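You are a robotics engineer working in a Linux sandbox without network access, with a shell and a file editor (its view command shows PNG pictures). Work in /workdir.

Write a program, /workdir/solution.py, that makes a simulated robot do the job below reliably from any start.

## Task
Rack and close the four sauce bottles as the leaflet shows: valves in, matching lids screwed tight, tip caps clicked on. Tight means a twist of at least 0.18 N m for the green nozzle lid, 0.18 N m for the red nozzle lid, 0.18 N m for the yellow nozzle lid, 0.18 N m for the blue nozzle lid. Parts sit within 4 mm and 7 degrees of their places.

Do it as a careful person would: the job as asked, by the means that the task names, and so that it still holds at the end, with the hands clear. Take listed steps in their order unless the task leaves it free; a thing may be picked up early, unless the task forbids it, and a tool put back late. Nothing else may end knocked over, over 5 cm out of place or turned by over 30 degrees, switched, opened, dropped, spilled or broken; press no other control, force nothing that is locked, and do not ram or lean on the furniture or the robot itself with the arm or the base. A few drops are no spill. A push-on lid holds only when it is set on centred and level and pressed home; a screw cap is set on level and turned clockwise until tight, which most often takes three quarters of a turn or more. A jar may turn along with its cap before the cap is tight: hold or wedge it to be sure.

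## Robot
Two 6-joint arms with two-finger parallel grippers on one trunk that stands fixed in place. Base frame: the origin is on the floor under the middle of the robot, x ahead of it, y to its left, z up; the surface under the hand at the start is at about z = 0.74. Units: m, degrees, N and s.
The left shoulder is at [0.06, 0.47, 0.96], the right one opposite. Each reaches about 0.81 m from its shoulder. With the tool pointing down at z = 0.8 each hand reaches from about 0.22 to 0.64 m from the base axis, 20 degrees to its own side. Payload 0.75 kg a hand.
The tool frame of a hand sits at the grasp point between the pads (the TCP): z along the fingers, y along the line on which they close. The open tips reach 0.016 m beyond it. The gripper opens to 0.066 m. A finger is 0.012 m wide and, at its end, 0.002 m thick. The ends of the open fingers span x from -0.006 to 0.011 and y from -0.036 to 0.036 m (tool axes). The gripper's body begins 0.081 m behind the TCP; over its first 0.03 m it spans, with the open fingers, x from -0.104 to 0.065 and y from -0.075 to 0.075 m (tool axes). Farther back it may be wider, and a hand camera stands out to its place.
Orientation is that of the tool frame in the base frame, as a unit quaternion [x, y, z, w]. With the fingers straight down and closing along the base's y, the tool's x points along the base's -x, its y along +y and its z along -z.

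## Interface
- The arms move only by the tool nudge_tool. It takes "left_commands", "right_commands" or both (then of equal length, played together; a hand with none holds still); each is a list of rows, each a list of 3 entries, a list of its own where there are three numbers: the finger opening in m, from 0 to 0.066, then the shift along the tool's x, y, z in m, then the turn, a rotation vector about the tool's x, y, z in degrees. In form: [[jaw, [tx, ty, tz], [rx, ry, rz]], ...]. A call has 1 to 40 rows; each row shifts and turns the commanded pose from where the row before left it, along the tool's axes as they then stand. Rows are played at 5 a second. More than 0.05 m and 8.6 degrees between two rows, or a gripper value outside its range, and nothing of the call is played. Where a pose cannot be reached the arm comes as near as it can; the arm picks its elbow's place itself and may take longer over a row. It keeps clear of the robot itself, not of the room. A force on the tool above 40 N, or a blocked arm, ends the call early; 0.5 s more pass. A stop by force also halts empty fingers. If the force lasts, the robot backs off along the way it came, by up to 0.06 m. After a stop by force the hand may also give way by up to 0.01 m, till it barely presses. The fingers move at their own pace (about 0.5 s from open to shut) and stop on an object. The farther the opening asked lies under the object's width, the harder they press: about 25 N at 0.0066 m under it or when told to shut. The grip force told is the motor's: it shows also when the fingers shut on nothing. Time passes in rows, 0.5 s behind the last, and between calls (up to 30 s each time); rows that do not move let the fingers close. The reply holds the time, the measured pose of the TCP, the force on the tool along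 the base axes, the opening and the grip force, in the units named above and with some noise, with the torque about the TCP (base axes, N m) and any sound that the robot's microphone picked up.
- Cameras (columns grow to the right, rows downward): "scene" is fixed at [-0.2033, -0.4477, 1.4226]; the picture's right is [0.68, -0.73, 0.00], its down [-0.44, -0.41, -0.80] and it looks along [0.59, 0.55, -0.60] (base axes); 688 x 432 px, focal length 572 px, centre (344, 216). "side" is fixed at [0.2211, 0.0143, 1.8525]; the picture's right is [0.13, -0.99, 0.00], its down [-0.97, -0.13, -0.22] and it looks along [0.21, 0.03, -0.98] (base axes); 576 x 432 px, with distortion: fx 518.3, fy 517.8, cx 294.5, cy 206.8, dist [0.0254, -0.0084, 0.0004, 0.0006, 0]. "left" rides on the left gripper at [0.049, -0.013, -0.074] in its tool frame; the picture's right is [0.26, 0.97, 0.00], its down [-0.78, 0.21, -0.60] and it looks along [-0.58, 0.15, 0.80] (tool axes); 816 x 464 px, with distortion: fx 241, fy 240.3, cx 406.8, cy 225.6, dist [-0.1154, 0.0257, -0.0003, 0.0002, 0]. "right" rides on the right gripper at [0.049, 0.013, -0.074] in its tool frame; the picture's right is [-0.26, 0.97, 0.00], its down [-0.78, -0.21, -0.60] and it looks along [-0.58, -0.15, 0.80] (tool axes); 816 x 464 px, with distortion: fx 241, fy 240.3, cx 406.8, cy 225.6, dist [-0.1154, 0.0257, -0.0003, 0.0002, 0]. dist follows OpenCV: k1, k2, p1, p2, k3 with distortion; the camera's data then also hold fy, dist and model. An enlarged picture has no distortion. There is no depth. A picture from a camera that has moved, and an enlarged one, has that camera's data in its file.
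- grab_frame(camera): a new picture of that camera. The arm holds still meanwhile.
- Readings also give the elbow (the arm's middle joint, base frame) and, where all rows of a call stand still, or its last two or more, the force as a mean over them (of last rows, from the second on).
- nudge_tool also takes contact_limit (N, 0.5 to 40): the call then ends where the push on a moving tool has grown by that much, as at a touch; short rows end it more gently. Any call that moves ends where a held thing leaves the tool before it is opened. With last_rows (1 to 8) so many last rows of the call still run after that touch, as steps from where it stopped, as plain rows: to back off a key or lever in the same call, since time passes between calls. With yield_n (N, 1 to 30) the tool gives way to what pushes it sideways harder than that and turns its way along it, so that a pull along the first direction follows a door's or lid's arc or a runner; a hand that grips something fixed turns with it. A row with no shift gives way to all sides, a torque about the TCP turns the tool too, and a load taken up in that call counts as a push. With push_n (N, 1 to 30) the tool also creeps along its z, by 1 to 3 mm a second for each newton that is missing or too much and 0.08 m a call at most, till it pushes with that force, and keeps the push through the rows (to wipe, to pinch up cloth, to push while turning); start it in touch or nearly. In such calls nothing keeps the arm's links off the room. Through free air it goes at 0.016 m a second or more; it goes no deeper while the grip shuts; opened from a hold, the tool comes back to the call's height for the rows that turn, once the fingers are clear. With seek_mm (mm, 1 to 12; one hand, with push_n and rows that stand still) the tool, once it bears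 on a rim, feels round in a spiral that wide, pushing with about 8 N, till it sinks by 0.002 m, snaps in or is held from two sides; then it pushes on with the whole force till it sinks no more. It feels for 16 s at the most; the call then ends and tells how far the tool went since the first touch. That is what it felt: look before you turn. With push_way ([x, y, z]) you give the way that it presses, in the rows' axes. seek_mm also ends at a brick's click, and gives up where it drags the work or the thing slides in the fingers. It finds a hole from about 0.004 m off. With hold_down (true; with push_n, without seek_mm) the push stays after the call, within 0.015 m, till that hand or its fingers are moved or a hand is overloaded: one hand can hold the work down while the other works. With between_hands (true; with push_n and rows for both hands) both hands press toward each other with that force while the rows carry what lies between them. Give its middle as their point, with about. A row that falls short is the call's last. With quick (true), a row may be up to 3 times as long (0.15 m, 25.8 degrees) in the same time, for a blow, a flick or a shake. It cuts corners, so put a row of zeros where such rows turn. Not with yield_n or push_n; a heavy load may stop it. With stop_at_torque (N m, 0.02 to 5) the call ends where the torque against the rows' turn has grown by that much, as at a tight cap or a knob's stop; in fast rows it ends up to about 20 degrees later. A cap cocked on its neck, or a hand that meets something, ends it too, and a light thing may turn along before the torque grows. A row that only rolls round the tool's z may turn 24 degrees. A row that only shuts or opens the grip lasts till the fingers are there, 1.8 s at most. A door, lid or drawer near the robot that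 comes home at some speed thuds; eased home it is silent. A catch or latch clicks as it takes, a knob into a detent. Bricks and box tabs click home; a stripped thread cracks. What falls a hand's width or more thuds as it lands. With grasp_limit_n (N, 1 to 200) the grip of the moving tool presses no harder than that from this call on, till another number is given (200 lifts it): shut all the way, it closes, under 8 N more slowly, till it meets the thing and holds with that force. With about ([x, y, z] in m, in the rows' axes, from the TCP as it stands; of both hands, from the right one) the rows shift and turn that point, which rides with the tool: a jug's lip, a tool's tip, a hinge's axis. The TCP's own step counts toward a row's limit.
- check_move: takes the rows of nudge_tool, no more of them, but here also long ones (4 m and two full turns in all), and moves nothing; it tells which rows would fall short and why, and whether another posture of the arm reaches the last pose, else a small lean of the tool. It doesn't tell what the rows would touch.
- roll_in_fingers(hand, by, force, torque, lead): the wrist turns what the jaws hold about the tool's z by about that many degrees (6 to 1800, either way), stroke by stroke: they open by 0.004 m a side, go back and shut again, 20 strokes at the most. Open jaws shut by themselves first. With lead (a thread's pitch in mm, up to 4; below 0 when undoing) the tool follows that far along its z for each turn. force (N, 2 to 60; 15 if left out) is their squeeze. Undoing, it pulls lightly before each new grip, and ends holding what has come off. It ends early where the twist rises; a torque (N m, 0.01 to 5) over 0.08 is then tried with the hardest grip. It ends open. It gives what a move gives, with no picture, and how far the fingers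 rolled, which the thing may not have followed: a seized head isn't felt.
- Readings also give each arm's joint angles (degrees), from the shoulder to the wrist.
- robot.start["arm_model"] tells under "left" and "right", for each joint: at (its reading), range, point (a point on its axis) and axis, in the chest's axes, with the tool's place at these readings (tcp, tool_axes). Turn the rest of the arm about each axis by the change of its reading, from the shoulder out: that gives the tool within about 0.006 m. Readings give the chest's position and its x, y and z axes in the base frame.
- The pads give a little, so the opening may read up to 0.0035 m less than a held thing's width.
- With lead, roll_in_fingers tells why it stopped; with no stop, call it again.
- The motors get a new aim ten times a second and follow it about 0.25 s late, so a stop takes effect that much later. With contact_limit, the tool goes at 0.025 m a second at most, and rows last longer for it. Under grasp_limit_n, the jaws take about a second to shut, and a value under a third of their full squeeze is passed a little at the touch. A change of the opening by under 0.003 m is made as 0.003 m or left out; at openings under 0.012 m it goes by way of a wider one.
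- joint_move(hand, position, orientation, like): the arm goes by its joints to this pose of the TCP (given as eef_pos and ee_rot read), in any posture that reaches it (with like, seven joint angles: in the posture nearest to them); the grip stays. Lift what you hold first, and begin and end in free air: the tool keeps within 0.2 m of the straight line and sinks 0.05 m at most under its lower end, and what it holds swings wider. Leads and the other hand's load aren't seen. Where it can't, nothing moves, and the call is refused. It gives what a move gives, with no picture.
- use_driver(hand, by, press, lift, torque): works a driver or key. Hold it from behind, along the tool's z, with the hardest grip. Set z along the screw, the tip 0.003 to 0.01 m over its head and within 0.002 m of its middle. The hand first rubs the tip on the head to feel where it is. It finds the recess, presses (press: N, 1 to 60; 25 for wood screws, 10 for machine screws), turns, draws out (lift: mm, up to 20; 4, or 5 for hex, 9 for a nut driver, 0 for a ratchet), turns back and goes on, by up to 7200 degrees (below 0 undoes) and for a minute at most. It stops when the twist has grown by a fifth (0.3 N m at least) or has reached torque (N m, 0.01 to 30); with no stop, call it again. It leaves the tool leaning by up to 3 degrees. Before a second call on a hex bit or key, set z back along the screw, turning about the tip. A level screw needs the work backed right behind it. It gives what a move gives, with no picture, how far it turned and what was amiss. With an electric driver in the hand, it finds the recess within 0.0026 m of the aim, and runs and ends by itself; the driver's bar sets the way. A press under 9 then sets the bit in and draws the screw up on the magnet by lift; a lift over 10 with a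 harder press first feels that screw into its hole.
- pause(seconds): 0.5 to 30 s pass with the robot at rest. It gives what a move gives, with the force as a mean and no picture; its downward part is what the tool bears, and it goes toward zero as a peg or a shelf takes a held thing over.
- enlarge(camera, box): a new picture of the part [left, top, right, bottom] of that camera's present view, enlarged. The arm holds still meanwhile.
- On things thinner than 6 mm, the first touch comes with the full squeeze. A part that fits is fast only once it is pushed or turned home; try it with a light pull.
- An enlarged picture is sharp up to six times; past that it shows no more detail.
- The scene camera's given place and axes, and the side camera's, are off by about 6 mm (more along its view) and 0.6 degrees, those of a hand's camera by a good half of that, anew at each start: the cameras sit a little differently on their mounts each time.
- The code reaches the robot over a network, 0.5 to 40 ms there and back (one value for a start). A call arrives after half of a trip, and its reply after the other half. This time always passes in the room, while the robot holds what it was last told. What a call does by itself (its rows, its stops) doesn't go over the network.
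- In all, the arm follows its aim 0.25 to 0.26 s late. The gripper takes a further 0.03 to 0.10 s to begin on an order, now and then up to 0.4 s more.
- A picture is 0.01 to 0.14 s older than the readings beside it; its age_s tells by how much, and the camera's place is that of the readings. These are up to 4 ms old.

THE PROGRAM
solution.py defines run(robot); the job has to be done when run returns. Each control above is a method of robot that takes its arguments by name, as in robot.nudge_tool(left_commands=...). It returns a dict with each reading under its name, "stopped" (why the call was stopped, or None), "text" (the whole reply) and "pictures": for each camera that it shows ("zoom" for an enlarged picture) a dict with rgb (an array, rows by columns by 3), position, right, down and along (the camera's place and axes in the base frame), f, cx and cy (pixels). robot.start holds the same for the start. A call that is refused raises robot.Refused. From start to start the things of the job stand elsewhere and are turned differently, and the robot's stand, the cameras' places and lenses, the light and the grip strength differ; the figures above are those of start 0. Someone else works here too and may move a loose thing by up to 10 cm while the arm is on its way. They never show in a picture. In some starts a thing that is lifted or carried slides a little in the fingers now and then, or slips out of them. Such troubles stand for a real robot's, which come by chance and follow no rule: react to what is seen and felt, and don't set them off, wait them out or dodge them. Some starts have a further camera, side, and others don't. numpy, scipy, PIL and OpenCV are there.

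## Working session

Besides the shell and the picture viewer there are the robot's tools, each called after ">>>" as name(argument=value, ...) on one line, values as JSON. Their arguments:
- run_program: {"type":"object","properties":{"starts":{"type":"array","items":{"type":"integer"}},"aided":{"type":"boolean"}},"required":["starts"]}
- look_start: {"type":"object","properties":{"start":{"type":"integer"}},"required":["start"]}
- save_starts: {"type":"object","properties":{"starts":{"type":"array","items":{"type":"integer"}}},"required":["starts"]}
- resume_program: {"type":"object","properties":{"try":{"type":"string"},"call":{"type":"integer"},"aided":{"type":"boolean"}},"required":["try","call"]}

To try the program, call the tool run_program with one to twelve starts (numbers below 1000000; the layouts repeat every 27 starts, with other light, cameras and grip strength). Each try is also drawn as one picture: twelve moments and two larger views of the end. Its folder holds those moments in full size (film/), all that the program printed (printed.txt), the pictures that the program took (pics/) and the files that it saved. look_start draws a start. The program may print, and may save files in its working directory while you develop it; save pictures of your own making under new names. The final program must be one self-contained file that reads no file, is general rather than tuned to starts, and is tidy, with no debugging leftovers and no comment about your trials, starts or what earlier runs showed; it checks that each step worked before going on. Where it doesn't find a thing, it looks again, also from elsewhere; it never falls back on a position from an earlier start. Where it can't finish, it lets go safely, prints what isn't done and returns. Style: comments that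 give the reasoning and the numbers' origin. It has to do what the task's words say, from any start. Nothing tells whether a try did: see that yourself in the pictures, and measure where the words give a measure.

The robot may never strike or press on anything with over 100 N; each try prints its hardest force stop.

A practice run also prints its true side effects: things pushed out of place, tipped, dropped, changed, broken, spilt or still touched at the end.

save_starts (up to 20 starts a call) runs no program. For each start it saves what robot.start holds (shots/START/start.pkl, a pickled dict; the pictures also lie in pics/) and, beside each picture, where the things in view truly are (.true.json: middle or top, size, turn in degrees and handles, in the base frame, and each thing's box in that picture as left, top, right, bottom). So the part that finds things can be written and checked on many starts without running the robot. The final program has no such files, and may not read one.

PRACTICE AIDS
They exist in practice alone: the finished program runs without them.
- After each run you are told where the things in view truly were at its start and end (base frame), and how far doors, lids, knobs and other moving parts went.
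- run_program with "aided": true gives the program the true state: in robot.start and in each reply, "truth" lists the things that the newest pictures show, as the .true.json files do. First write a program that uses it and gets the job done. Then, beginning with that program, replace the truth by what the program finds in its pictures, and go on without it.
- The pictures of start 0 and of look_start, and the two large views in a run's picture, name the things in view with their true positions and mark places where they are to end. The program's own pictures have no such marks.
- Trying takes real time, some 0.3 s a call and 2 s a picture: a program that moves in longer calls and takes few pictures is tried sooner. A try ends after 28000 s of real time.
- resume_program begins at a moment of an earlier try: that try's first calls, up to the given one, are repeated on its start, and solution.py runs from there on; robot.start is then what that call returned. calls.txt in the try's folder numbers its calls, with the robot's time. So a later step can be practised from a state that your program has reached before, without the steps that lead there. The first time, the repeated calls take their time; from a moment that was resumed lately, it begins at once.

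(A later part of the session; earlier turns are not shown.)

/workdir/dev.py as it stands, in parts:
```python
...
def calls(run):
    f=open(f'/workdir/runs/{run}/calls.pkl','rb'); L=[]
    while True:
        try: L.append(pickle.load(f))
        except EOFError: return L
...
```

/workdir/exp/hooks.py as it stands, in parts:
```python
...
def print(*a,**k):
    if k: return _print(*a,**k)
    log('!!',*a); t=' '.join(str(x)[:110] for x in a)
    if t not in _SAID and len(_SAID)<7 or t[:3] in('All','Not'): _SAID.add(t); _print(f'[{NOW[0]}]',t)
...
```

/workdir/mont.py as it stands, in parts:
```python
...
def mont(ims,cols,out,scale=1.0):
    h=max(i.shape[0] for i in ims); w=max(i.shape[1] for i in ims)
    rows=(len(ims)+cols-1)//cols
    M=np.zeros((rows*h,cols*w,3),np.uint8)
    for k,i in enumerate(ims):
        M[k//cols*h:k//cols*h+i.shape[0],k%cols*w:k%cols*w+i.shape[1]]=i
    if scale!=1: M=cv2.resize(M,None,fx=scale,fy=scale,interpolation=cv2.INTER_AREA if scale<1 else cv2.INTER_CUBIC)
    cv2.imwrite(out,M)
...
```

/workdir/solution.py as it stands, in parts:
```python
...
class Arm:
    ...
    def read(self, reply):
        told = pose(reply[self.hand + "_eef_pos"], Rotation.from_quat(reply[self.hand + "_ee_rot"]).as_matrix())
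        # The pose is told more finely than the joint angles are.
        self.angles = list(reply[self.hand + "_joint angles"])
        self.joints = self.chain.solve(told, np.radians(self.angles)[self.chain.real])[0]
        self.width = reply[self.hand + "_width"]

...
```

>>> run_program(starts=[3998,4001,4003,4006,4009,4014])

```text
start 3998: the program ran to its end; ended at 1627 s after 1000 calls; force stops 1, the hardest at 40 N; side effects: none; picture: runs/059_start3998/film.png
truly, at the start (base frame, m): black bottle plate middle [0.378, 0.035, 0.745], turned -89.0 degrees; mint sauce bottle middle [0.525, 0.382, 0.807], turned -8.0 degrees; drip valve middle [0.68, 0.286, 0.751], turned 43.0 degrees; red wine jus bottle middle [0.313, 0.37, 0.807], turned 91.0 degrees; drip valve middle [0.545, 0.281, 0.751], turned 63.0 degrees; mustard bottle middle [0.289, 0.242, 0.807], turned -2.0 degrees; drip valve middle [0.317, -0.191, 0.751], turned -61.0 degrees; aioli bottle middle [0.43, 0.374, 0.807], turned 61.0 degrees; drip valve middle [0.34, -0.262, 0.751], turned 115.0 degrees; green nozzle lid middle [0.444, -0.205, 0.767], turned -110.0 degrees; green tip cap middle [0.398, -0.333, 0.75], turned -171.0 degrees; red nozzle lid middle [0.585, -0.282, 0.767], turned -177.0 degrees; red tip cap middle [0.62, -0.158, 0.75], turned 53.0 degrees; yellow nozzle lid middle [0.491, -0.28, 0.767], turned -93.0 degrees; yellow tip cap middle [0.418, 0.294, 0.75], turned 60.0 degrees; blue nozzle lid middle [0.524, -0.204, 0.767], turned 10.0 degrees
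truly, at the end (base frame, m): black bottle plate middle [0.512, 0.036, 0.797], turned -90.0 degrees; mint sauce bottle middle [0.512, 0.144, 0.817], turned 151.0 degrees; drip valve middle [0.512, 0.145, 0.886], turned -145.0 degrees; red wine jus bottle middle [0.514, 0.071, 0.817], turned 27.0 degrees; drip valve middle [0.513, 0.071, 0.886], turned -14.0 degrees; mustard bottle middle [0.514, 0.0, 0.817], turned 81.0 degrees; drip valve middle [0.514, 0.0, 0.886], turned -105.0 degrees; aioli bottle middle [0.511, -0.074, 0.817], turned 168.0 degrees; drip valve middle [0.511, -0.074, 0.886], turned -76.0 degrees; green nozzle lid middle [0.512, 0.144, 0.897], turned -57.0 degrees; green tip cap middle [0.512, 0.144, 0.924], turned -63.0 degrees; red nozzle lid middle [0.514, 0.071, 0.897], turned -138.0 degrees; red tip cap middle [0.514, 0.071, 0.924], turned -28.0 degrees; yellow nozzle lid middle [0.514, 0.0, 0.897], turned -148.0 degrees; yellow tip cap middle [0.514, 0.0, 0.924], turned 130.0 degrees; blue nozzle lid middle [0.511, -0.074, 0.897], turned -21.0 degrees
a move was stopped: stopped in row 8 (right hand): the force on the tool passed its limit at 40 N (the readings are from after the stop); the commanded pose is now the measured one
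All four bottles are racked and closed.

start 4001: the program ran to its end; ended at 1466 s after 896 calls; force stops 0; side effects: none; picture: runs/059_start4001/film.png
truly, at the start (base frame, m): black bottle plate middle [0.338, 0.085, 0.745], turned -90.0 degrees; mint sauce bottle middle [0.561, 0.412, 0.807], turned -106.0 degrees; drip valve middle [0.256, 0.438, 0.751], turned -107.0 degrees; red wine jus bottle middle [0.403, 0.318, 0.807], turned -171.0 degrees; drip valve middle [0.333, 0.412, 0.751], turned 69.0 degrees; mustard bottle middle [0.502, 0.312, 0.807], turned -95.0 degrees; drip valve middle [0.636, -0.225, 0.751], turned 54.0 degrees; aioli bottle middle [0.237, 0.256, 0.807], turned 114.0 degrees; drip valve middle [0.224, -0.208, 0.751], turned 173.0 degrees; green nozzle lid middle [0.386, -0.224, 0.767], turned -179.0 degrees; green tip cap middle [0.237, -0.159, 0.75], turned -16.0 degrees; red nozzle lid middle [0.427, -0.143, 0.767], turned 11.0 degrees; red tip cap middle [0.296, -0.162, 0.75], turned -171.0 degrees; yellow nozzle lid middle [0.303, -0.225, 0.767], turned -163.0 degrees; yellow tip cap middle [0.251, 0.069, 0.75], turned -87.0 degrees; blue nozzle lid middle [0.548, -0.124, 0.767], turned -90.0 degrees
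truly, at the end (base frame, m): black bottle plate middle [0.462, 0.085, 0.797], turned -90.0 degrees; mint sauce bottle middle [0.462, 0.193, 0.817], turned 32.0 degrees; drip valve middle [0.462, 0.192, 0.886], turned -9.0 degrees; red wine jus bottle middle [0.464, 0.12, 0.817], turned -25.0 degrees; drip valve middle [0.463, 0.121, 0.886], turned -106.0 degrees; mustard bottle middle [0.462, 0.048, 0.817], turned 85.0 degrees; drip valve middle [0.463, 0.048, 0.886], turned 12.0 degrees; aioli bottle middle [0.463, -0.022, 0.817], turned 51.0 degrees; drip valve middle [0.464, -0.022, 0.886], turned -126.0 degrees; green nozzle lid middle [0.462, 0.193, 0.897], turned -151.0 degrees; green tip cap middle [0.462, 0.193, 0.924], turned 6.0 degrees; red nozzle lid middle [0.464, 0.12, 0.897], turned -101.0 degrees; red tip cap middle [0.464, 0.12, 0.924], turned 175.0 degrees; yellow nozzle lid middle [0.462, 0.048, 0.897], turned 168.0 degrees; yellow tip cap middle [0.462, 0.048, 0.924], turned -177.0 degrees; blue nozzle lid middle [0.463, -0.022, 0.897], turned -82.0 degrees
no longer where it was: red lid
All four bottles are racked and closed.

start 4003: the program ran to its end; ended at 1585 s after 957 calls; force stops 0; side effects: none; picture: runs/059_start4003/film.png
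truly, at the start (base frame, m): black bottle plate middle [0.376, 0.039, 0.745], turned -91.0 degrees; mint sauce bottle middle [0.524, 0.394, 0.807], turned -2.0 degrees; drip valve middle [0.327, 0.26, 0.751], turned -107.0 degrees; red wine jus bottle middle [0.427, 0.275, 0.807], turned -75.0 degrees; drip valve middle [0.304, 0.342, 0.751], turned 65.0 degrees; mustard bottle middle [0.52, 0.281, 0.807], turned -100.0 degrees; drip valve middle [0.344, -0.18, 0.751], turned 3.0 degrees; aioli bottle middle [0.439, 0.399, 0.807], turned 10.0 degrees; drip valve middle [0.354, -0.281, 0.751], turned -33.0 degrees; green nozzle lid middle [0.645, -0.179, 0.767], turned -93.0 degrees; green tip cap middle [0.281, -0.093, 0.75], turned 159.0 degrees; red nozzle lid middle [0.271, -0.241, 0.767], turned -10.0 degrees; red tip cap middle [0.584, -0.1, 0.75], turned 103.0 degrees; yellow nozzle lid middle [0.465, -0.287, 0.767], turned -52.0 degrees; yellow tip cap middle [0.273, 0.087, 0.75], turned -91.0 degrees; blue nozzle lid middle [0.579, -0.266, 0.767], turned 143.0 degrees
truly, at the end (base frame, m): black bottle plate middle [0.513, 0.035, 0.797], turned -90.0 degrees; mint sauce bottle middle [0.512, 0.143, 0.817], turned 124.0 degrees; drip valve middle [0.512, 0.071, 0.886], turned 128.0 degrees; red wine jus bottle middle [0.512, 0.071, 0.817], turned 23.0 degrees; drip valve middle [0.511, 0.143, 0.886], turned 84.0 degrees; mustard bottle middle [0.514, -0.001, 0.817], turned 75.0 degrees; drip valve middle [0.515, -0.002, 0.886], turned -106.0 degrees; aioli bottle middle [0.512, -0.073, 0.817], turned -176.0 degrees; drip valve middle [0.511, -0.073, 0.886], turned -112.0 degrees; green nozzle lid middle [0.512, 0.143, 0.897], turned -124.0 degrees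; green tip cap middle [0.512, 0.143, 0.924], turned -171.0 degrees; red nozzle lid middle [0.512, 0.071, 0.897], turned 17.0 degrees; red tip cap middle [0.512, 0.071, 0.924], turned 86.0 degrees; yellow nozzle lid middle [0.514, -0.001, 0.897], turned 29.0 degrees; yellow tip cap middle [0.514, -0.001, 0.924], turned -170.0 degrees; blue nozzle lid middle [0.512, -0.073, 0.897], turned 120.0 degrees
no longer where it was: green lid
All four bottles are racked and closed.

start 4006: the program ran to its end; ended at 1642 s after 987 calls; force stops 0; side effects: none; picture: runs/059_start4006/film.png
truly, at the start (base frame, m): black bottle plate middle [0.424, -0.116, 0.745], turned -89.0 degrees; mint sauce bottle middle [0.522, 0.159, 0.807], turned -85.0 degrees; drip valve middle [0.595, 0.223, 0.751], turned 96.0 degrees; red wine jus bottle middle [0.415, 0.121, 0.807], turned -129.0 degrees; drip valve middle [0.426, 0.264, 0.751], turned 15.0 degrees; mustard bottle middle [0.596, 0.11, 0.807], turned -93.0 degrees; drip valve middle [0.344, -0.106, 0.751], turned 158.0 degrees; aioli bottle middle [0.34, 0.253, 0.807], turned -80.0 degrees; drip valve middle [0.578, -0.344, 0.751], turned -94.0 degrees; green nozzle lid middle [0.362, -0.345, 0.767], turned -30.0 degrees; green tip cap middle [0.351, -0.476, 0.75], turned -114.0 degrees; red nozzle lid middle [0.698, -0.392, 0.767], turned -56.0 degrees; red tip cap middle [0.341, 0.071, 0.75], turned -32.0 degrees; yellow nozzle lid middle [0.486, -0.384, 0.767], turned 103.0 degrees; yellow tip cap middle [0.413, -0.456, 0.75], turned 21.0 degrees; blue nozzle lid middle [0.674, -0.302, 0.767], turned -81.0 degrees
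truly, at the end (base frame, m): black bottle plate middle [0.562, -0.116, 0.797], turned -90.0 degrees; mint sauce bottle middle [0.562, -0.007, 0.817], turned 63.0 degrees; drip valve middle [0.561, -0.007, 0.886], turned 119.0 degrees; red wine jus bottle middle [0.562, -0.079, 0.817], turned 56.0 degrees; drip valve middle [0.562, -0.225, 0.886], turned 124.0 degrees; mustard bottle middle [0.563, -0.152, 0.817], turned -151.0 degrees; drip valve middle [0.563, -0.079, 0.886], turned 47.0 degrees; aioli bottle middle [0.561, -0.225, 0.817], turned 27.0 degrees; drip valve middle [0.564, -0.151, 0.886], turned 76.0 degrees; green nozzle lid middle [0.562, -0.007, 0.897], turned 19.0 degrees; green tip cap middle [0.562, -0.007, 0.924], turned 6.0 degrees; red nozzle lid middle [0.562, -0.079, 0.897], turned 1.0 degrees; red tip cap middle [0.562, -0.079, 0.924], turned -102.0 degrees; yellow nozzle lid middle [0.563, -0.152, 0.897], turned -112.0 degrees; yellow tip cap middle [0.563, -0.152, 0.924], turned 172.0 degrees; blue nozzle lid middle [0.561, -0.225, 0.897], turned -151.0 degrees
All four bottles are racked and closed.

start 4009: the program ran to its end; ended at 1411 s after 851 calls; force stops 0; side effects: none; picture: runs/059_start4009/film.png
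truly, at the start (base frame, m): black bottle plate middle [0.324, 0.027, 0.745], turned -87.0 degrees; mint sauce bottle middle [0.273, 0.394, 0.807], turned -32.0 degrees; drip valve middle [0.539, 0.419, 0.751], turned 96.0 degrees; red wine jus bottle middle [0.367, 0.333, 0.807], turned -142.0 degrees; drip valve middle [0.47, 0.415, 0.751], turned -77.0 degrees; mustard bottle middle [0.485, 0.308, 0.807], turned -73.0 degrees; drip valve middle [0.568, -0.109, 0.751], turned 14.0 degrees; aioli bottle middle [0.609, 0.294, 0.807], turned -23.0 degrees; drip valve middle [0.288, -0.28, 0.751], turned -123.0 degrees; green nozzle lid middle [0.646, -0.262, 0.767], turned 71.0 degrees; green tip cap middle [0.239, 0.113, 0.75], turned 13.0 degrees; red nozzle lid middle [0.496, -0.286, 0.767], turned -107.0 degrees; red tip cap middle [0.247, 0.042, 0.75], turned -99.0 degrees; yellow nozzle lid middle [0.458, -0.195, 0.767], turned -145.0 degrees; yellow tip cap middle [0.586, 0.055, 0.75], turned 94.0 degrees; blue nozzle lid middle [0.315, -0.195, 0.767], turned 1.0 degrees
truly, at the end (base frame, m): black bottle plate middle [0.464, 0.034, 0.797], turned -90.0 degrees; mint sauce bottle middle [0.463, 0.143, 0.817], turned -35.0 degrees; drip valve middle [0.464, -0.074, 0.886], turned -179.0 degrees; red wine jus bottle middle [0.463, 0.071, 0.817], turned -89.0 degrees; drip valve middle [0.464, 0.143, 0.886], turned -84.0 degrees; mustard bottle middle [0.463, -0.001, 0.817], turned 156.0 degrees; drip valve middle [0.463, 0.071, 0.886], turned -177.0 degrees; aioli bottle middle [0.464, -0.074, 0.817], turned 106.0 degrees; drip valve middle [0.463, -0.001, 0.886], turned -25.0 degrees; green nozzle lid middle [0.463, 0.143, 0.897], turned 50.0 degrees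; green tip cap middle [0.463, 0.143, 0.924], turned 163.0 degrees; red nozzle lid middle [0.463, 0.071, 0.897], turned 169.0 degrees; red tip cap middle [0.463, 0.071, 0.924], turned 1.0 degrees; yellow nozzle lid middle [0.463, -0.001, 0.897], turned 174.0 degrees; yellow tip cap middle [0.463, -0.001, 0.924], turned -107.0 degrees; blue nozzle lid middle [0.464, -0.074, 0.897], turned -110.0 degrees
All four bottles are racked and closed.

start 4014: the program ran to its end; ended at 1434 s after 861 calls; force stops 0; side effects: none; picture: runs/059_start4014/film.png
truly, at the start (base frame, m): black bottle plate middle [0.388, 0.014, 0.745], turned -86.0 degrees; mint sauce bottle middle [0.466, 0.353, 0.807], turned 85.0 degrees; drip valve middle [0.383, 0.389, 0.751], turned 48.0 degrees; red wine jus bottle middle [0.606, 0.32, 0.807], turned 15.0 degrees; drip valve middle [0.314, 0.293, 0.751], turned -15.0 degrees; mustard bottle middle [0.426, 0.269, 0.807], turned 126.0 degrees; drip valve middle [0.294, 0.018, 0.751], turned -8.0 degrees; aioli bottle middle [0.601, 0.413, 0.807], turned -159.0 degrees; drip valve middle [0.325, -0.321, 0.751], turned -80.0 degrees; green nozzle lid middle [0.651, -0.256, 0.767], turned 60.0 degrees; green tip cap middle [0.275, 0.111, 0.75], turned 171.0 degrees; red nozzle lid middle [0.542, -0.249, 0.767], turned 146.0 degrees; red tip cap middle [0.318, 0.219, 0.75], turned -174.0 degrees; yellow nozzle lid middle [0.4, -0.242, 0.767], turned -150.0 degrees; yellow tip cap middle [0.497, -0.177, 0.75], turned -21.0 degrees; blue nozzle lid middle [0.308, -0.228, 0.767], turned -151.0 degrees
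truly, at the end (base frame, m): black bottle plate middle [0.512, 0.034, 0.797], turned -90.0 degrees; mint sauce bottle middle [0.513, 0.143, 0.817], turned -106.0 degrees; drip valve middle [0.512, 0.143, 0.886], turned 84.0 degrees; red wine jus bottle middle [0.513, 0.071, 0.817], turned 161.0 degrees; drip valve middle [0.512, -0.001, 0.886], turned 18.0 degrees; mustard bottle middle [0.511, -0.001, 0.817], turned -180.0 degrees; drip valve middle [0.513, 0.07, 0.886], turned 84.0 degrees; aioli bottle middle [0.511, -0.075, 0.817], turned -92.0 degrees; drip valve middle [0.511, -0.074, 0.886], turned -18.0 degrees; green nozzle lid middle [0.513, 0.143, 0.897], turned 84.0 degrees; green tip cap middle [0.513, 0.143, 0.924], turned -100.0 degrees; red nozzle lid middle [0.513, 0.071, 0.897], turned 44.0 degrees; red tip cap middle [0.513, 0.071, 0.924], turned 65.0 degrees; yellow nozzle lid middle [0.511, -0.001, 0.897], turned -87.0 degrees; yellow tip cap middle [0.511, -0.001, 0.924], turned -70.0 degrees; blue nozzle lid middle [0.511, -0.075, 0.897], turned -112.0 degrees
All four bottles are racked and closed.
```

```bash
cd /workdir && cmp solution.py solution_058.py && echo same && ls -d runs/058_* runs/059_* && ls runs/058_start3008 && python -c "
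import cv2
im=cv2.imread('runs/058_start3008/film.png'); print(im.shape)
" && cat mont.py
```

```text
same
runs/058_start3008
runs/058_start3012
runs/058_start3016
runs/058_start3020
runs/058_start3022
runs/058_start3023
runs/059_start3998
runs/059_start4001
runs/059_start4003
runs/059_start4006
runs/059_start4009
runs/059_start4014
calls.txt
film
film.png
pics
printed.txt
solution.py
(1000, 1280, 3)
import sys,cv2,numpy as np
def mont(ims,cols,out,scale=1.0):
    h=max(i.shape[0] for i in ims); w=max(i.shape[1] for i in ims)
    rows=(len(ims)+cols-1)//cols
    M=np.zeros((rows*h,cols*w,3),np.uint8)
    for k,i in enumerate(ims):
        M[k//cols*h:k//cols*h+i.shape[0],k%cols*w:k%cols*w+i.shape[1]]=i
    if scale!=1: M=cv2.resize(M,None,fx=scale,fy=scale,interpolation=cv2.INTER_AREA if scale<1 else cv2.INTER_CUBIC)
    cv2.imwrite(out,M)
if __name__=='__main__':
    out=sys.argv[1];cols=int(sys.argv[2]);sc=float(sys.argv[3])
    ims=[]
    for f in sys.argv[4:]:
        i=cv2.imread(f); cv2.putText(i,f[-34:],(4,14),0,0.5,(0,255,255),1); ims.append(i)
    mont(ims,cols,out,sc)
```

```bash
cd /workdir && cat runs/059_start3998/printed.txt | head -60; grep -n -i "force" runs/059_start3998/calls.txt | head -20; head -5 runs/059_start3998/calls.txt; wc -l runs/059_start3998/calls.txt
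```

```text
a move was stopped: stopped in row 8 (right hand): the force on the tool passed its limit at 40 N (the readings are from after the stop); the commanded pose is now the measured one
All four bottles are racked and closed.
1 0.8 s joint_move
2 1.5 s joint_move
3 5.7 s nudge_tool
4 8.4 s nudge_tool
5 8.5 s grab_frame
1000 runs/059_start3998/calls.txt
```

```bash
cd /workdir && python -c "
import cv2,glob
from mont import mont
ims=[]
for d in sorted(glob.glob('runs/058_*')+glob.glob('runs/059_*')):
    im=cv2.imread(d+'/film.png')[600:,:640].copy()
    cv2.putText(im,d[-13:],(4,390),0,0.7,(0,255,255),2)
    ims.append(im)
mont(ims[:6],3,'end_a.png',1.0); mont(ims[6:],3,'end_b.png',1.0)
"; ls runs/058_start3008/pics | sort -n | tail -12; ls runs/058_start3008/film
```

```text
964_zoom.json
964_zoom.png
968_zoom.json
968_zoom.png
970_zoom.json
970_zoom.png
971_zoom.json
971_zoom.png
980_zoom.json
980_zoom.png
985_zoom.json
985_zoom.png
00_0s.png
01_51s.png
02_102s.png
03_174s.png
04_274s.png
05_385s.png
06_596s.png
07_773s.png
08_957s.png
09_1186s.png
10_1389s.png
11_1626s.png
```

View /workdir/end_a.png

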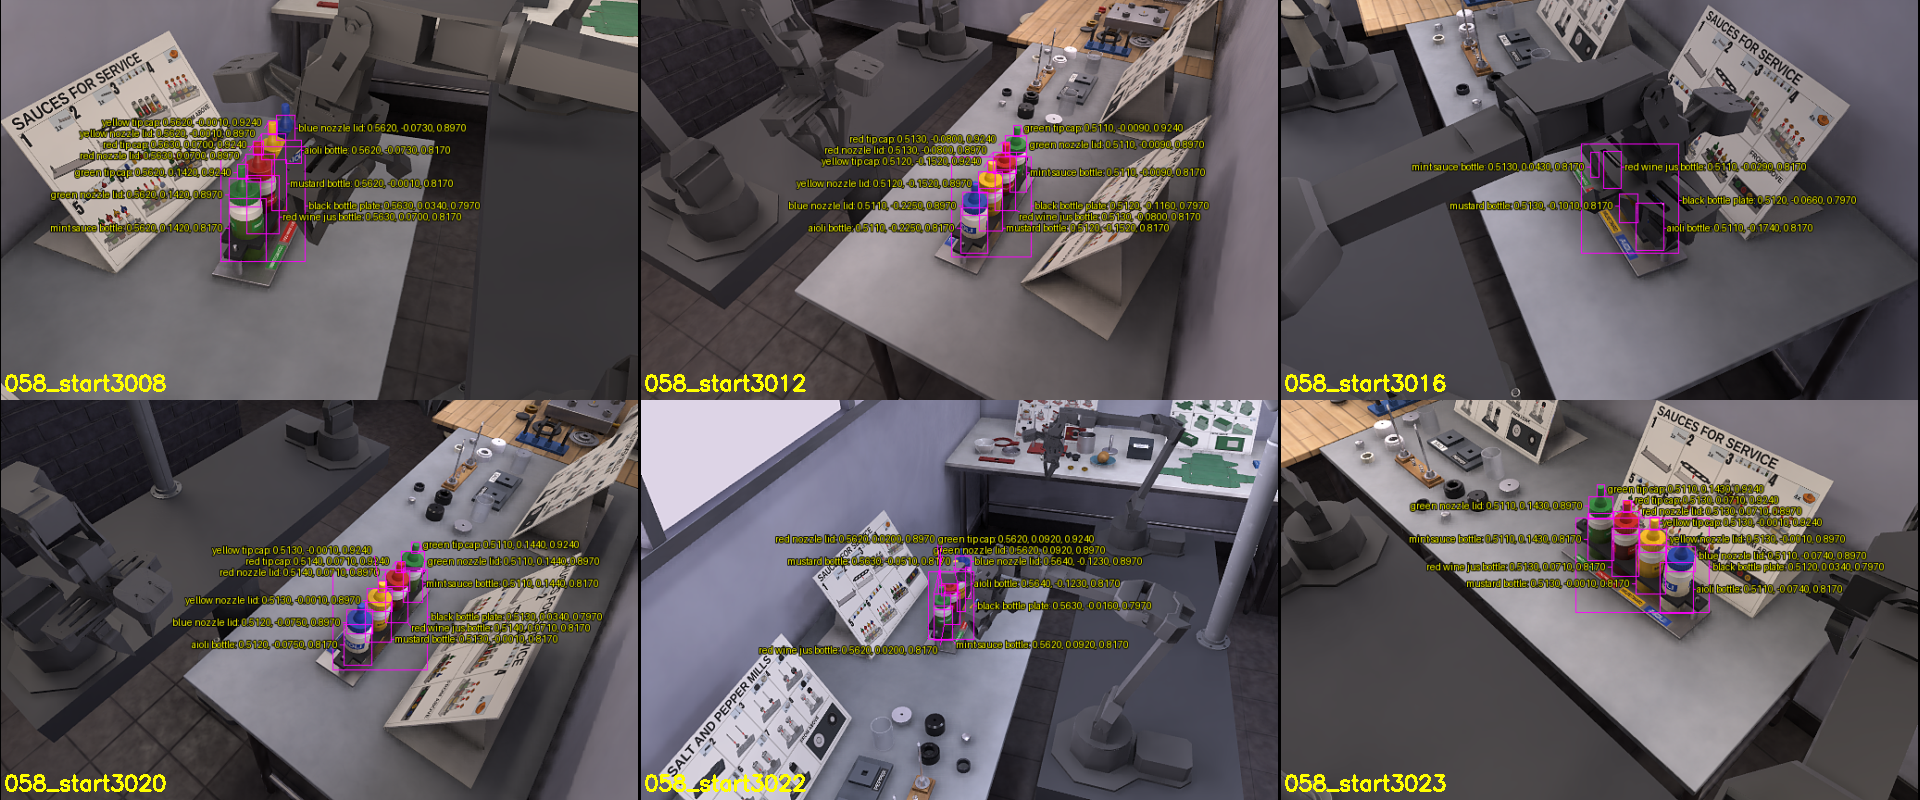

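View /workdir/end_b.png

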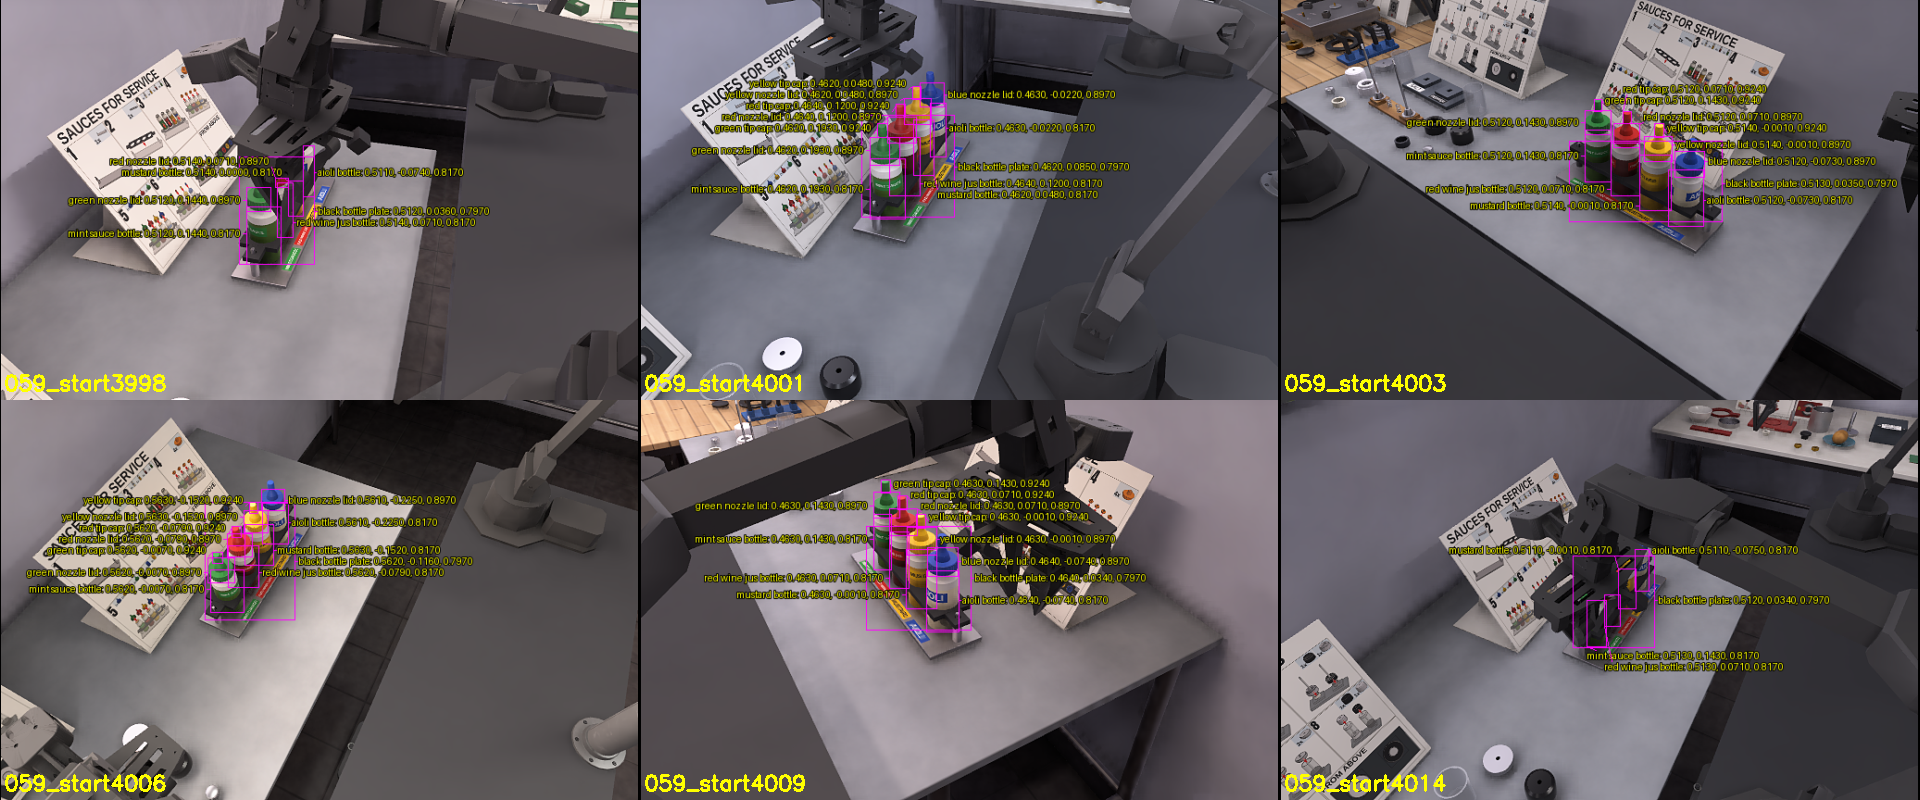

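```bash
cd /workdir && python -c "
import cv2,glob,os
from mont import mont
ims=[]
for d in sorted(glob.glob('runs/058_*')+glob.glob('runs/059_*')):
    fs=sorted(glob.glob(d+'/pics/*.png'),key=lambda f:int(os.path.basename(f).split('_')[0]))
    print(d,[os.path.basename(f) for f in fs[-5:]], open(d+'/calls.txt').read().strip().split('\n')[-1])
    im=cv2.imread(fs[-1]); s=420/max(im.shape[:2]); im=cv2.resize(im,None,fx=s,fy=s,interpolation=cv2.INTER_AREA)
    cv2.putText(im,d[-9:]+' '+os.path.basename(fs[-1]),(4,16),0,0.55,(0,255,255),2)
    ims.append(im)
mont(ims,4,'end_c.png',1.0)
"; grep -n "def " solution.py | tail -40
```

```text
runs/058_start3008 ['968_zoom.png', '970_zoom.png', '971_zoom.png', '980_zoom.png', '985_zoom.png'] 924 1626.0 s nudge_tool
runs/058_start3012 ['951_zoom.png', '954_zoom.png', '955_zoom.png', '961_zoom.png', '966_zoom.png'] 905 1428.3 s nudge_tool
runs/058_start3016 ['978_zoom.png', '980_zoom.png', '981_zoom.png', '990_zoom.png', '995_zoom.png'] 936 1545.0 s nudge_tool
runs/058_start3020 ['946_zoom.png', '948_zoom.png', '949_zoom.png', '953_zoom.png', '958_zoom.png'] 898 1517.7 s nudge_tool
runs/058_start3022 ['1012_zoom.png', '1014_zoom.png', '1015_zoom.png', '1019_zoom.png', '1024_zoom.png'] 962 1708.1 s nudge_tool
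runs/058_start3023 ['971_zoom.png', '974_zoom.png', '975_zoom.png', '980_zoom.png', '985_zoom.png'] 924 1573.1 s nudge_tool
runs/059_start3998 ['1049_zoom.png', '1051_zoom.png', '1052_zoom.png', '1057_zoom.png', '1062_zoom.png'] 1000 1626.7 s nudge_tool
runs/059_start4001 ['942_zoom.png', '944_zoom.png', '945_zoom.png', '951_zoom.png', '956_zoom.png'] 896 1466.0 s nudge_tool
runs/059_start4003 ['1005_zoom.png', '1007_zoom.png', '1008_zoom.png', '1013_zoom.png', '1018_zoom.png'] 957 1584.9 s nudge_tool
runs/059_start4006 ['1037_zoom.png', '1038_zoom.png', '1043_zoom.png', '1044_zoom.png', '1049_zoom.png'] 987 1641.7 s nudge_tool
runs/059_start4009 ['895_zoom.png', '897_zoom.png', '898_zoom.png', '906_zoom.png', '911_zoom.png'] 851 1411.0 s nudge_tool
runs/059_start4014 ['905_zoom.png', '908_zoom.png', '909_zoom.png', '916_zoom.png', '921_zoom.png'] 861 1433.8 s nudge_tool
1983:    def relocate(self, part, move):
1994:    def make_room(self, room_without, places):
2000:    def clear_behind(self):
2010:    def examine(self, part, place, rests, slack=LEEWAY):
2013:        def rate(guesses, reach):
2043:    def stand_up(self, part):
2064:    def let_go(self, arm, put_back):
2085:    def recover(self):
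2114:def ramp(arm, goal, first, last):
2120:def ease(arm, push):
2129:def plate_end(arm, frame):
2136:    def part(self, kind, colour):
2139:    def carrier(self, kind, colour):
2144:    def seated(self, kind, colour):
2149:    def is_done(self, kind, colour):
2155:    def seek_on_seat(self, part):
2166:    def seek_in(self, chart, tried):
2183:    def seek(self, kind):
2205:    def carry_plate(self, *frames):
2211:    def look_at_end(self, arm, frame, reach, degrees):
2220:    def release_plate(self):
2226:    def take_plate(self):
2248:    def hang_plate(self, before, seat):
2264:        def bring(height):
2281:    def mount_plate(self):
2309:    def join_plate(self):
2318:    def centre_stack(self, place):
2323:    def find_seat(self, arm, carrier, seat, entry):
2341:    def insert(self, arm, carrier, seat, yaw):
2363:    def set_on(self, part, move, carrier, seat):
2377:    def bring(self, kind, colour, patient):
2400:    def click(self, arm):
2410:    def press_cap(self, cap):
2419:    def swing(self, arm, lid, tilt, heading, lift=0.0, press=0.0, **options):
2425:    def stroke(self, arm, lid, tilt, span, press, **options):
2445:    def screw(self, lid):
2473:    def follow(self, arm, lid):
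2479:    def assemble(self, kind, colour, patient):
2498:    def work(self):
2518:def run(robot):
```

View /workdir/end_c.png

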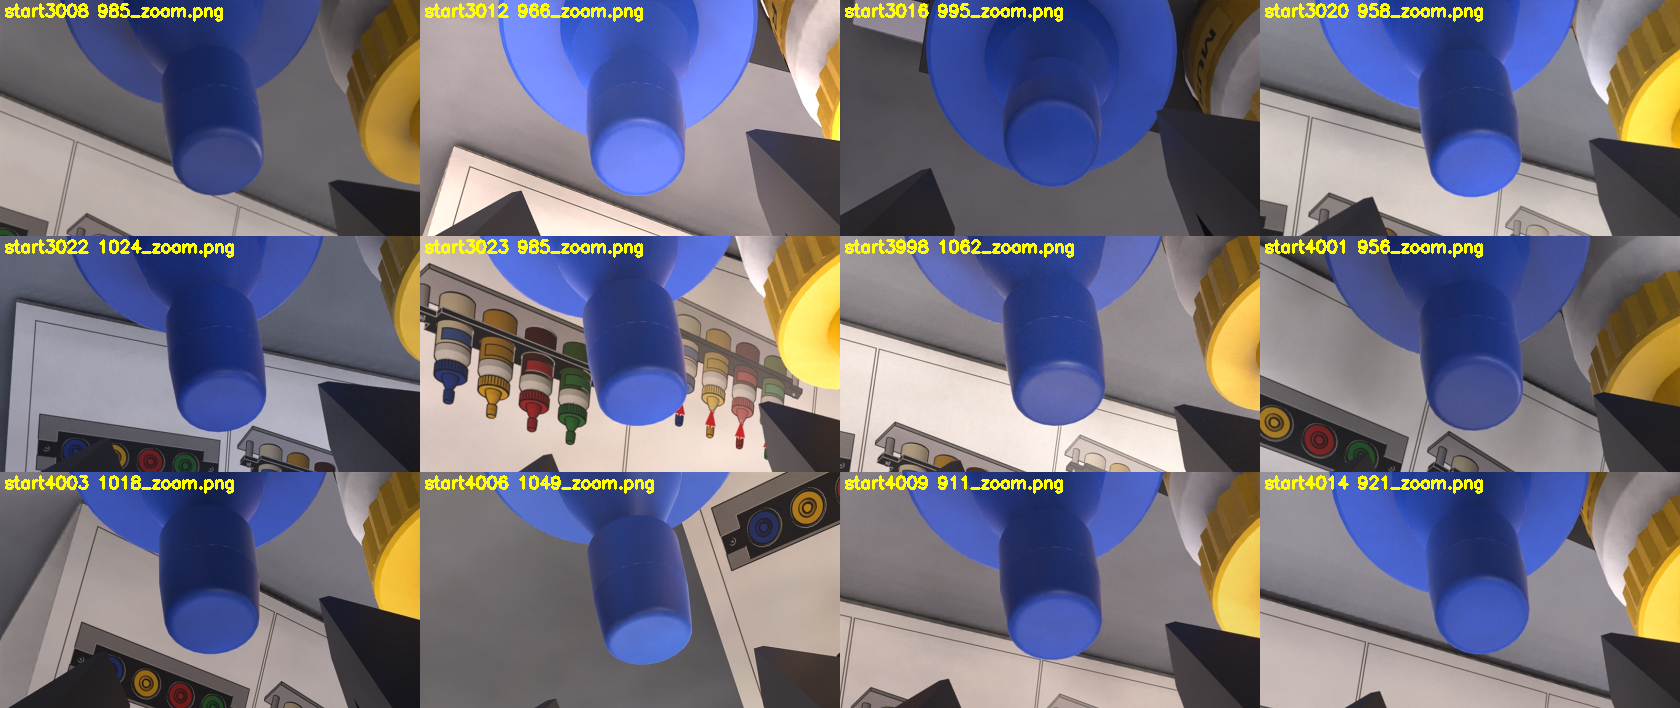

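```bash
cd /workdir && sed -n 2396,2540p solution.py; for d in runs/058_* runs/059_*; do echo "== $d"; cat $d/printed.txt; done
```

```text
            if direct:
                return self.set_on(part, move, carrier, seat)
            self.relocate(part, move)

    def click(self, arm):
        """Press the cap in the fingers home, each time harder; tells whether it was heard to snap."""
        goal, push, arm.strain = raised(arm.tool, -1 * MM), 0, 0.0
        for harder in (17, 24, 31):
            if "snap" not in arm.heard:
                play({arm: ramp(arm, goal, push, harder)}, still=2)
                push = harder
        ease(arm, push)
        return "snap" in arm.heard

    def press_cap(self, cap):
        takes = self.takes(cap)
        move = best_move(takes, takes)
        self.grasp(cap, move)
        move.arm.heard = ""
        cap.fast = self.click(move.arm)
        self.withdraw(move.arm)
        self.locate(move.arm, cap, 4 * MM)

    def swing(self, arm, lid, tilt, heading, lift=0.0, press=0.0, **options):
        """Turn the hand about a lid to that heading, by 5 degrees a row."""
        way = (heading - np.degrees(yaw_of(arm.tool)) + 180) % 360 - 180
        headings = np.linspace(heading - way, heading, int(abs(way) / 5) + 2)[1:]
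        return play({arm: arm.aims([cone_grip(lid, h, tilt, lift) for h in headings], -press * UP)}, still=0, **options)

    def stroke(self, arm, lid, tilt, span, press, **options):
        """Take the lid by its cone with the fingertips on its top, press, turn, and
        let go; tells whether the lid's resistance ended the turn."""
        arm.strain = 0.0
        self.swing(arm, lid, tilt, span[0], 5 * MM)
        self.follow(arm, lid)
        grip = cone_grip(lid, span[0], tilt)
        play({arm: arm.aims([raised(grip, 2 * MM), grip], -2 * UP)})
        arm.grip(0.0, still=2)
        if abs(arm.width - width_of(lid)) > 5 * MM:
            raise Trouble(f"the fingers shut to {arm.width} m on the {lid.name}'s cone")
        # The push comes in a call of its own, so that the twist is counted from there on.
        play({arm: ramp(arm, grip, 2, press)}, still=0)
        resisted = self.swing(arm, lid, tilt, span[1], press=press, **options)
        if not resisted:
            ease(arm, press)
        arm.jaw = jaw_for(width_of(lid))
        play({arm: arm.aims([arm.tool])})
        return resisted

    def screw(self, lid):
        """Run a lid down its thread in long light strokes, and turn it in short hard ones until it resists."""
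        arm, tilt, long, short = self.strokes(lid)
        tight = TABLE + BASE.height + TIGHT_AT
        self.park(self.other(arm))
        arm.jaw = jaw_for(width_of(lid))
        self.travel(arm, cone_grip(lid, short.mean(), tilt, 0.04))
        self.follow(arm, lid)
        arm.move(cone_grip(lid, short.mean(), tilt, 5 * MM), step=0.015)
        # From where it is set on, a lid takes about 560 degrees.
        for _ in range(int(np.ceil(min(560, (lid.place[2] - tight) / PITCH * 360) / np.ptp(long)))):
            self.stroke(arm, lid, tilt, long, LIGHT_PRESS)
        # The told torque holds the joints' friction; the stop on torque does not, so that is the check.
        if not any(self.stroke(arm, lid, tilt, short, HARD_PRESS, stop_at_torque=TWIST) for _ in range(10)):
            raise Trouble(f"the {lid.name} does not get tight")
        # For a margin, whole strokes follow in which the bottle turns along. They press as much
        # harder as keeps the force read 5 N short of the 40 N at which the robot stops.
        press, friction = HARD_PRESS, 4.0
        for _ in range(5):
            self.stroke(arm, lid, tilt, short, press)
            friction = max(friction, arm.strain - press)
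            press = np.clip(35 - friction, HARD_PRESS, press + 2)
        self.rise(arm, 0.02)
        self.follow(arm, lid)
        if lid.place[2] > tight + 3 * MM:
            raise Trouble(f"the {lid.name} sticks {lid.place[2] - tight:.4f} m above its seat")
        lid.fast = True

    def follow(self, arm, lid):
        self.locate(arm, lid, 4 * MM)
        self.centre_stack(lid.place)

    # The whole.

    def assemble(self, kind, colour, patient):
        """Do one step of the leaflet, after setting right whatever has got lost or has toppled."""
        self.seek(kind)
        for part in self.loose():
            if part.angle:
                try:
                    self.stand_up(part)
                except NoWay:
                    # One that cannot be got at now need not hold up the others.
                    if (part.kind, part.colour) == (kind, colour) or any(arm.held for arm in self.arms):
                        raise
        if kind == "plate":
            return self.plate.on or self.mount_plate()
        if self.seated(kind, colour) is None:
            self.bring(kind, colour, patient)
        part = self.seated(kind, colour)
        if part is not None and not self.is_done(kind, colour):
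            self.screw(part) if kind == "lid" else self.press_cap(part)

    def work(self):
        """Go through the steps in their order, with three rounds over the slots for each."""
        self.survey()
        steps = itertools.pairwise((None, *KINDS))
        for (below, kind), patient, colour in itertools.product(steps, (True, False, False), ORDER):
            for _ in range(3):
                if self.is_done(kind, colour) or below and not self.is_done(below, colour):
                    break
                try:
                    self.assemble(kind, colour, patient)
                    for arm in self.arms:
                        arm.dislike[:] = 0
                    break
                except Trouble as trouble:
                    print(trouble)
                    self.recover()
        for arm in self.arms:
            self.park(arm)


def run(robot):
    job = Job(robot)
    try:
        job.work()
    except Trouble as trouble:
        print(trouble)
        job.recover()
    missing = ["plate"] * (job.plate.on is None) + [
        f"{colour} {kind}" for kind in KINDS[1:] for colour in COLOURS if not job.is_done(kind, colour)]
    print("Not done: " + ", ".join(missing) if missing else "All four bottles are racked and closed.")
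== runs/058_start3008
All four bottles are racked and closed.
== runs/058_start3012
All four bottles are racked and closed.
== runs/058_start3016
no longer where it was: valve
All four bottles are racked and closed.
== runs/058_start3020
All four bottles are racked and closed.
== runs/058_start3022
All four bottles are racked and closed.
== runs/058_start3023
All four bottles are racked and closed.
== runs/059_start3998
a move was stopped: stopped in row 8 (right hand): the force on the tool passed its limit at 40 N (the readings are from after the stop); the commanded pose is now the measured one
All four bottles are racked and closed.
== runs/059_start4001
no longer where it was: red lid
All four bottles are racked and closed.
== runs/059_start4003
no longer where it was: green lid
All four bottles are racked and closed.
== runs/059_start4006
All four bottles are racked and closed.
== runs/059_start4009
All four bottles are racked and closed.
== runs/059_start4014
All four bottles are racked and closed.
```

```bash
cd /workdir && python -c "
import cv2,glob
from mont import mont
ims=[]
for d in ['runs/058_start3016','runs/059_start3998','runs/059_start4014']:
    im=cv2.imread(d+'/film.png')[600:,640:].copy()
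    cv2.putText(im,d[-13:],(4,390),0,0.7,(0,255,255),2)
    ims.append(im)
mont(ims,3,'end_d.png',1.0)
"; grep -n "open(\|pickle\|imwrite\|truth" solution.py | head
```

```text
(no output)
```

View /workdir/end_d.png

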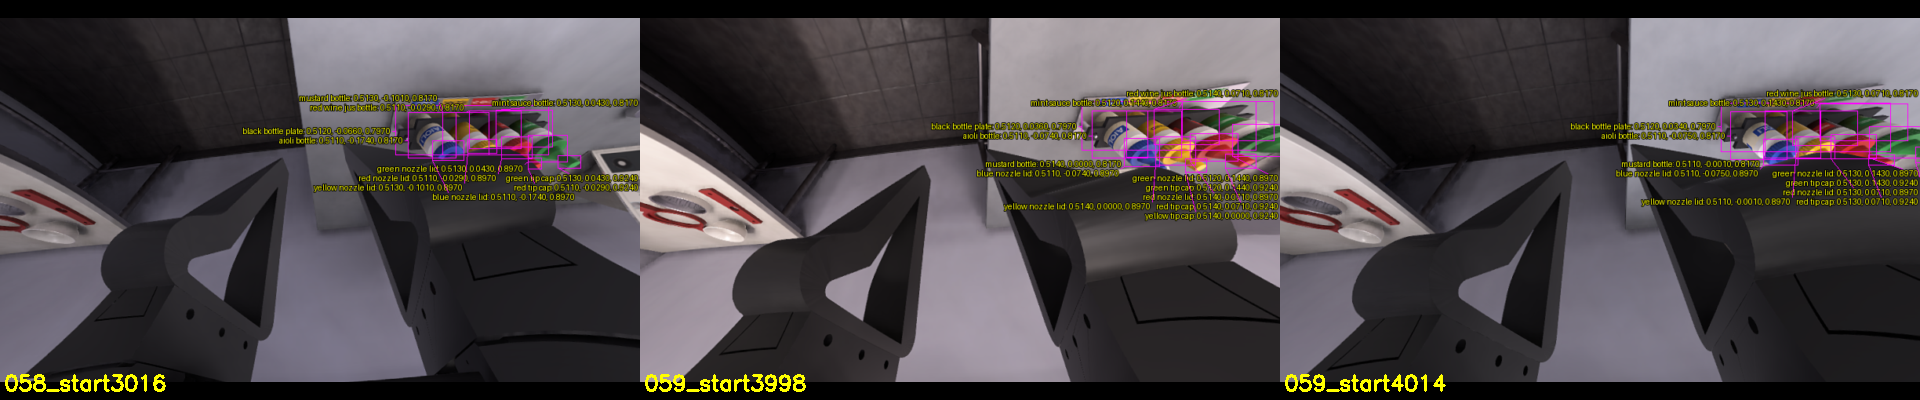

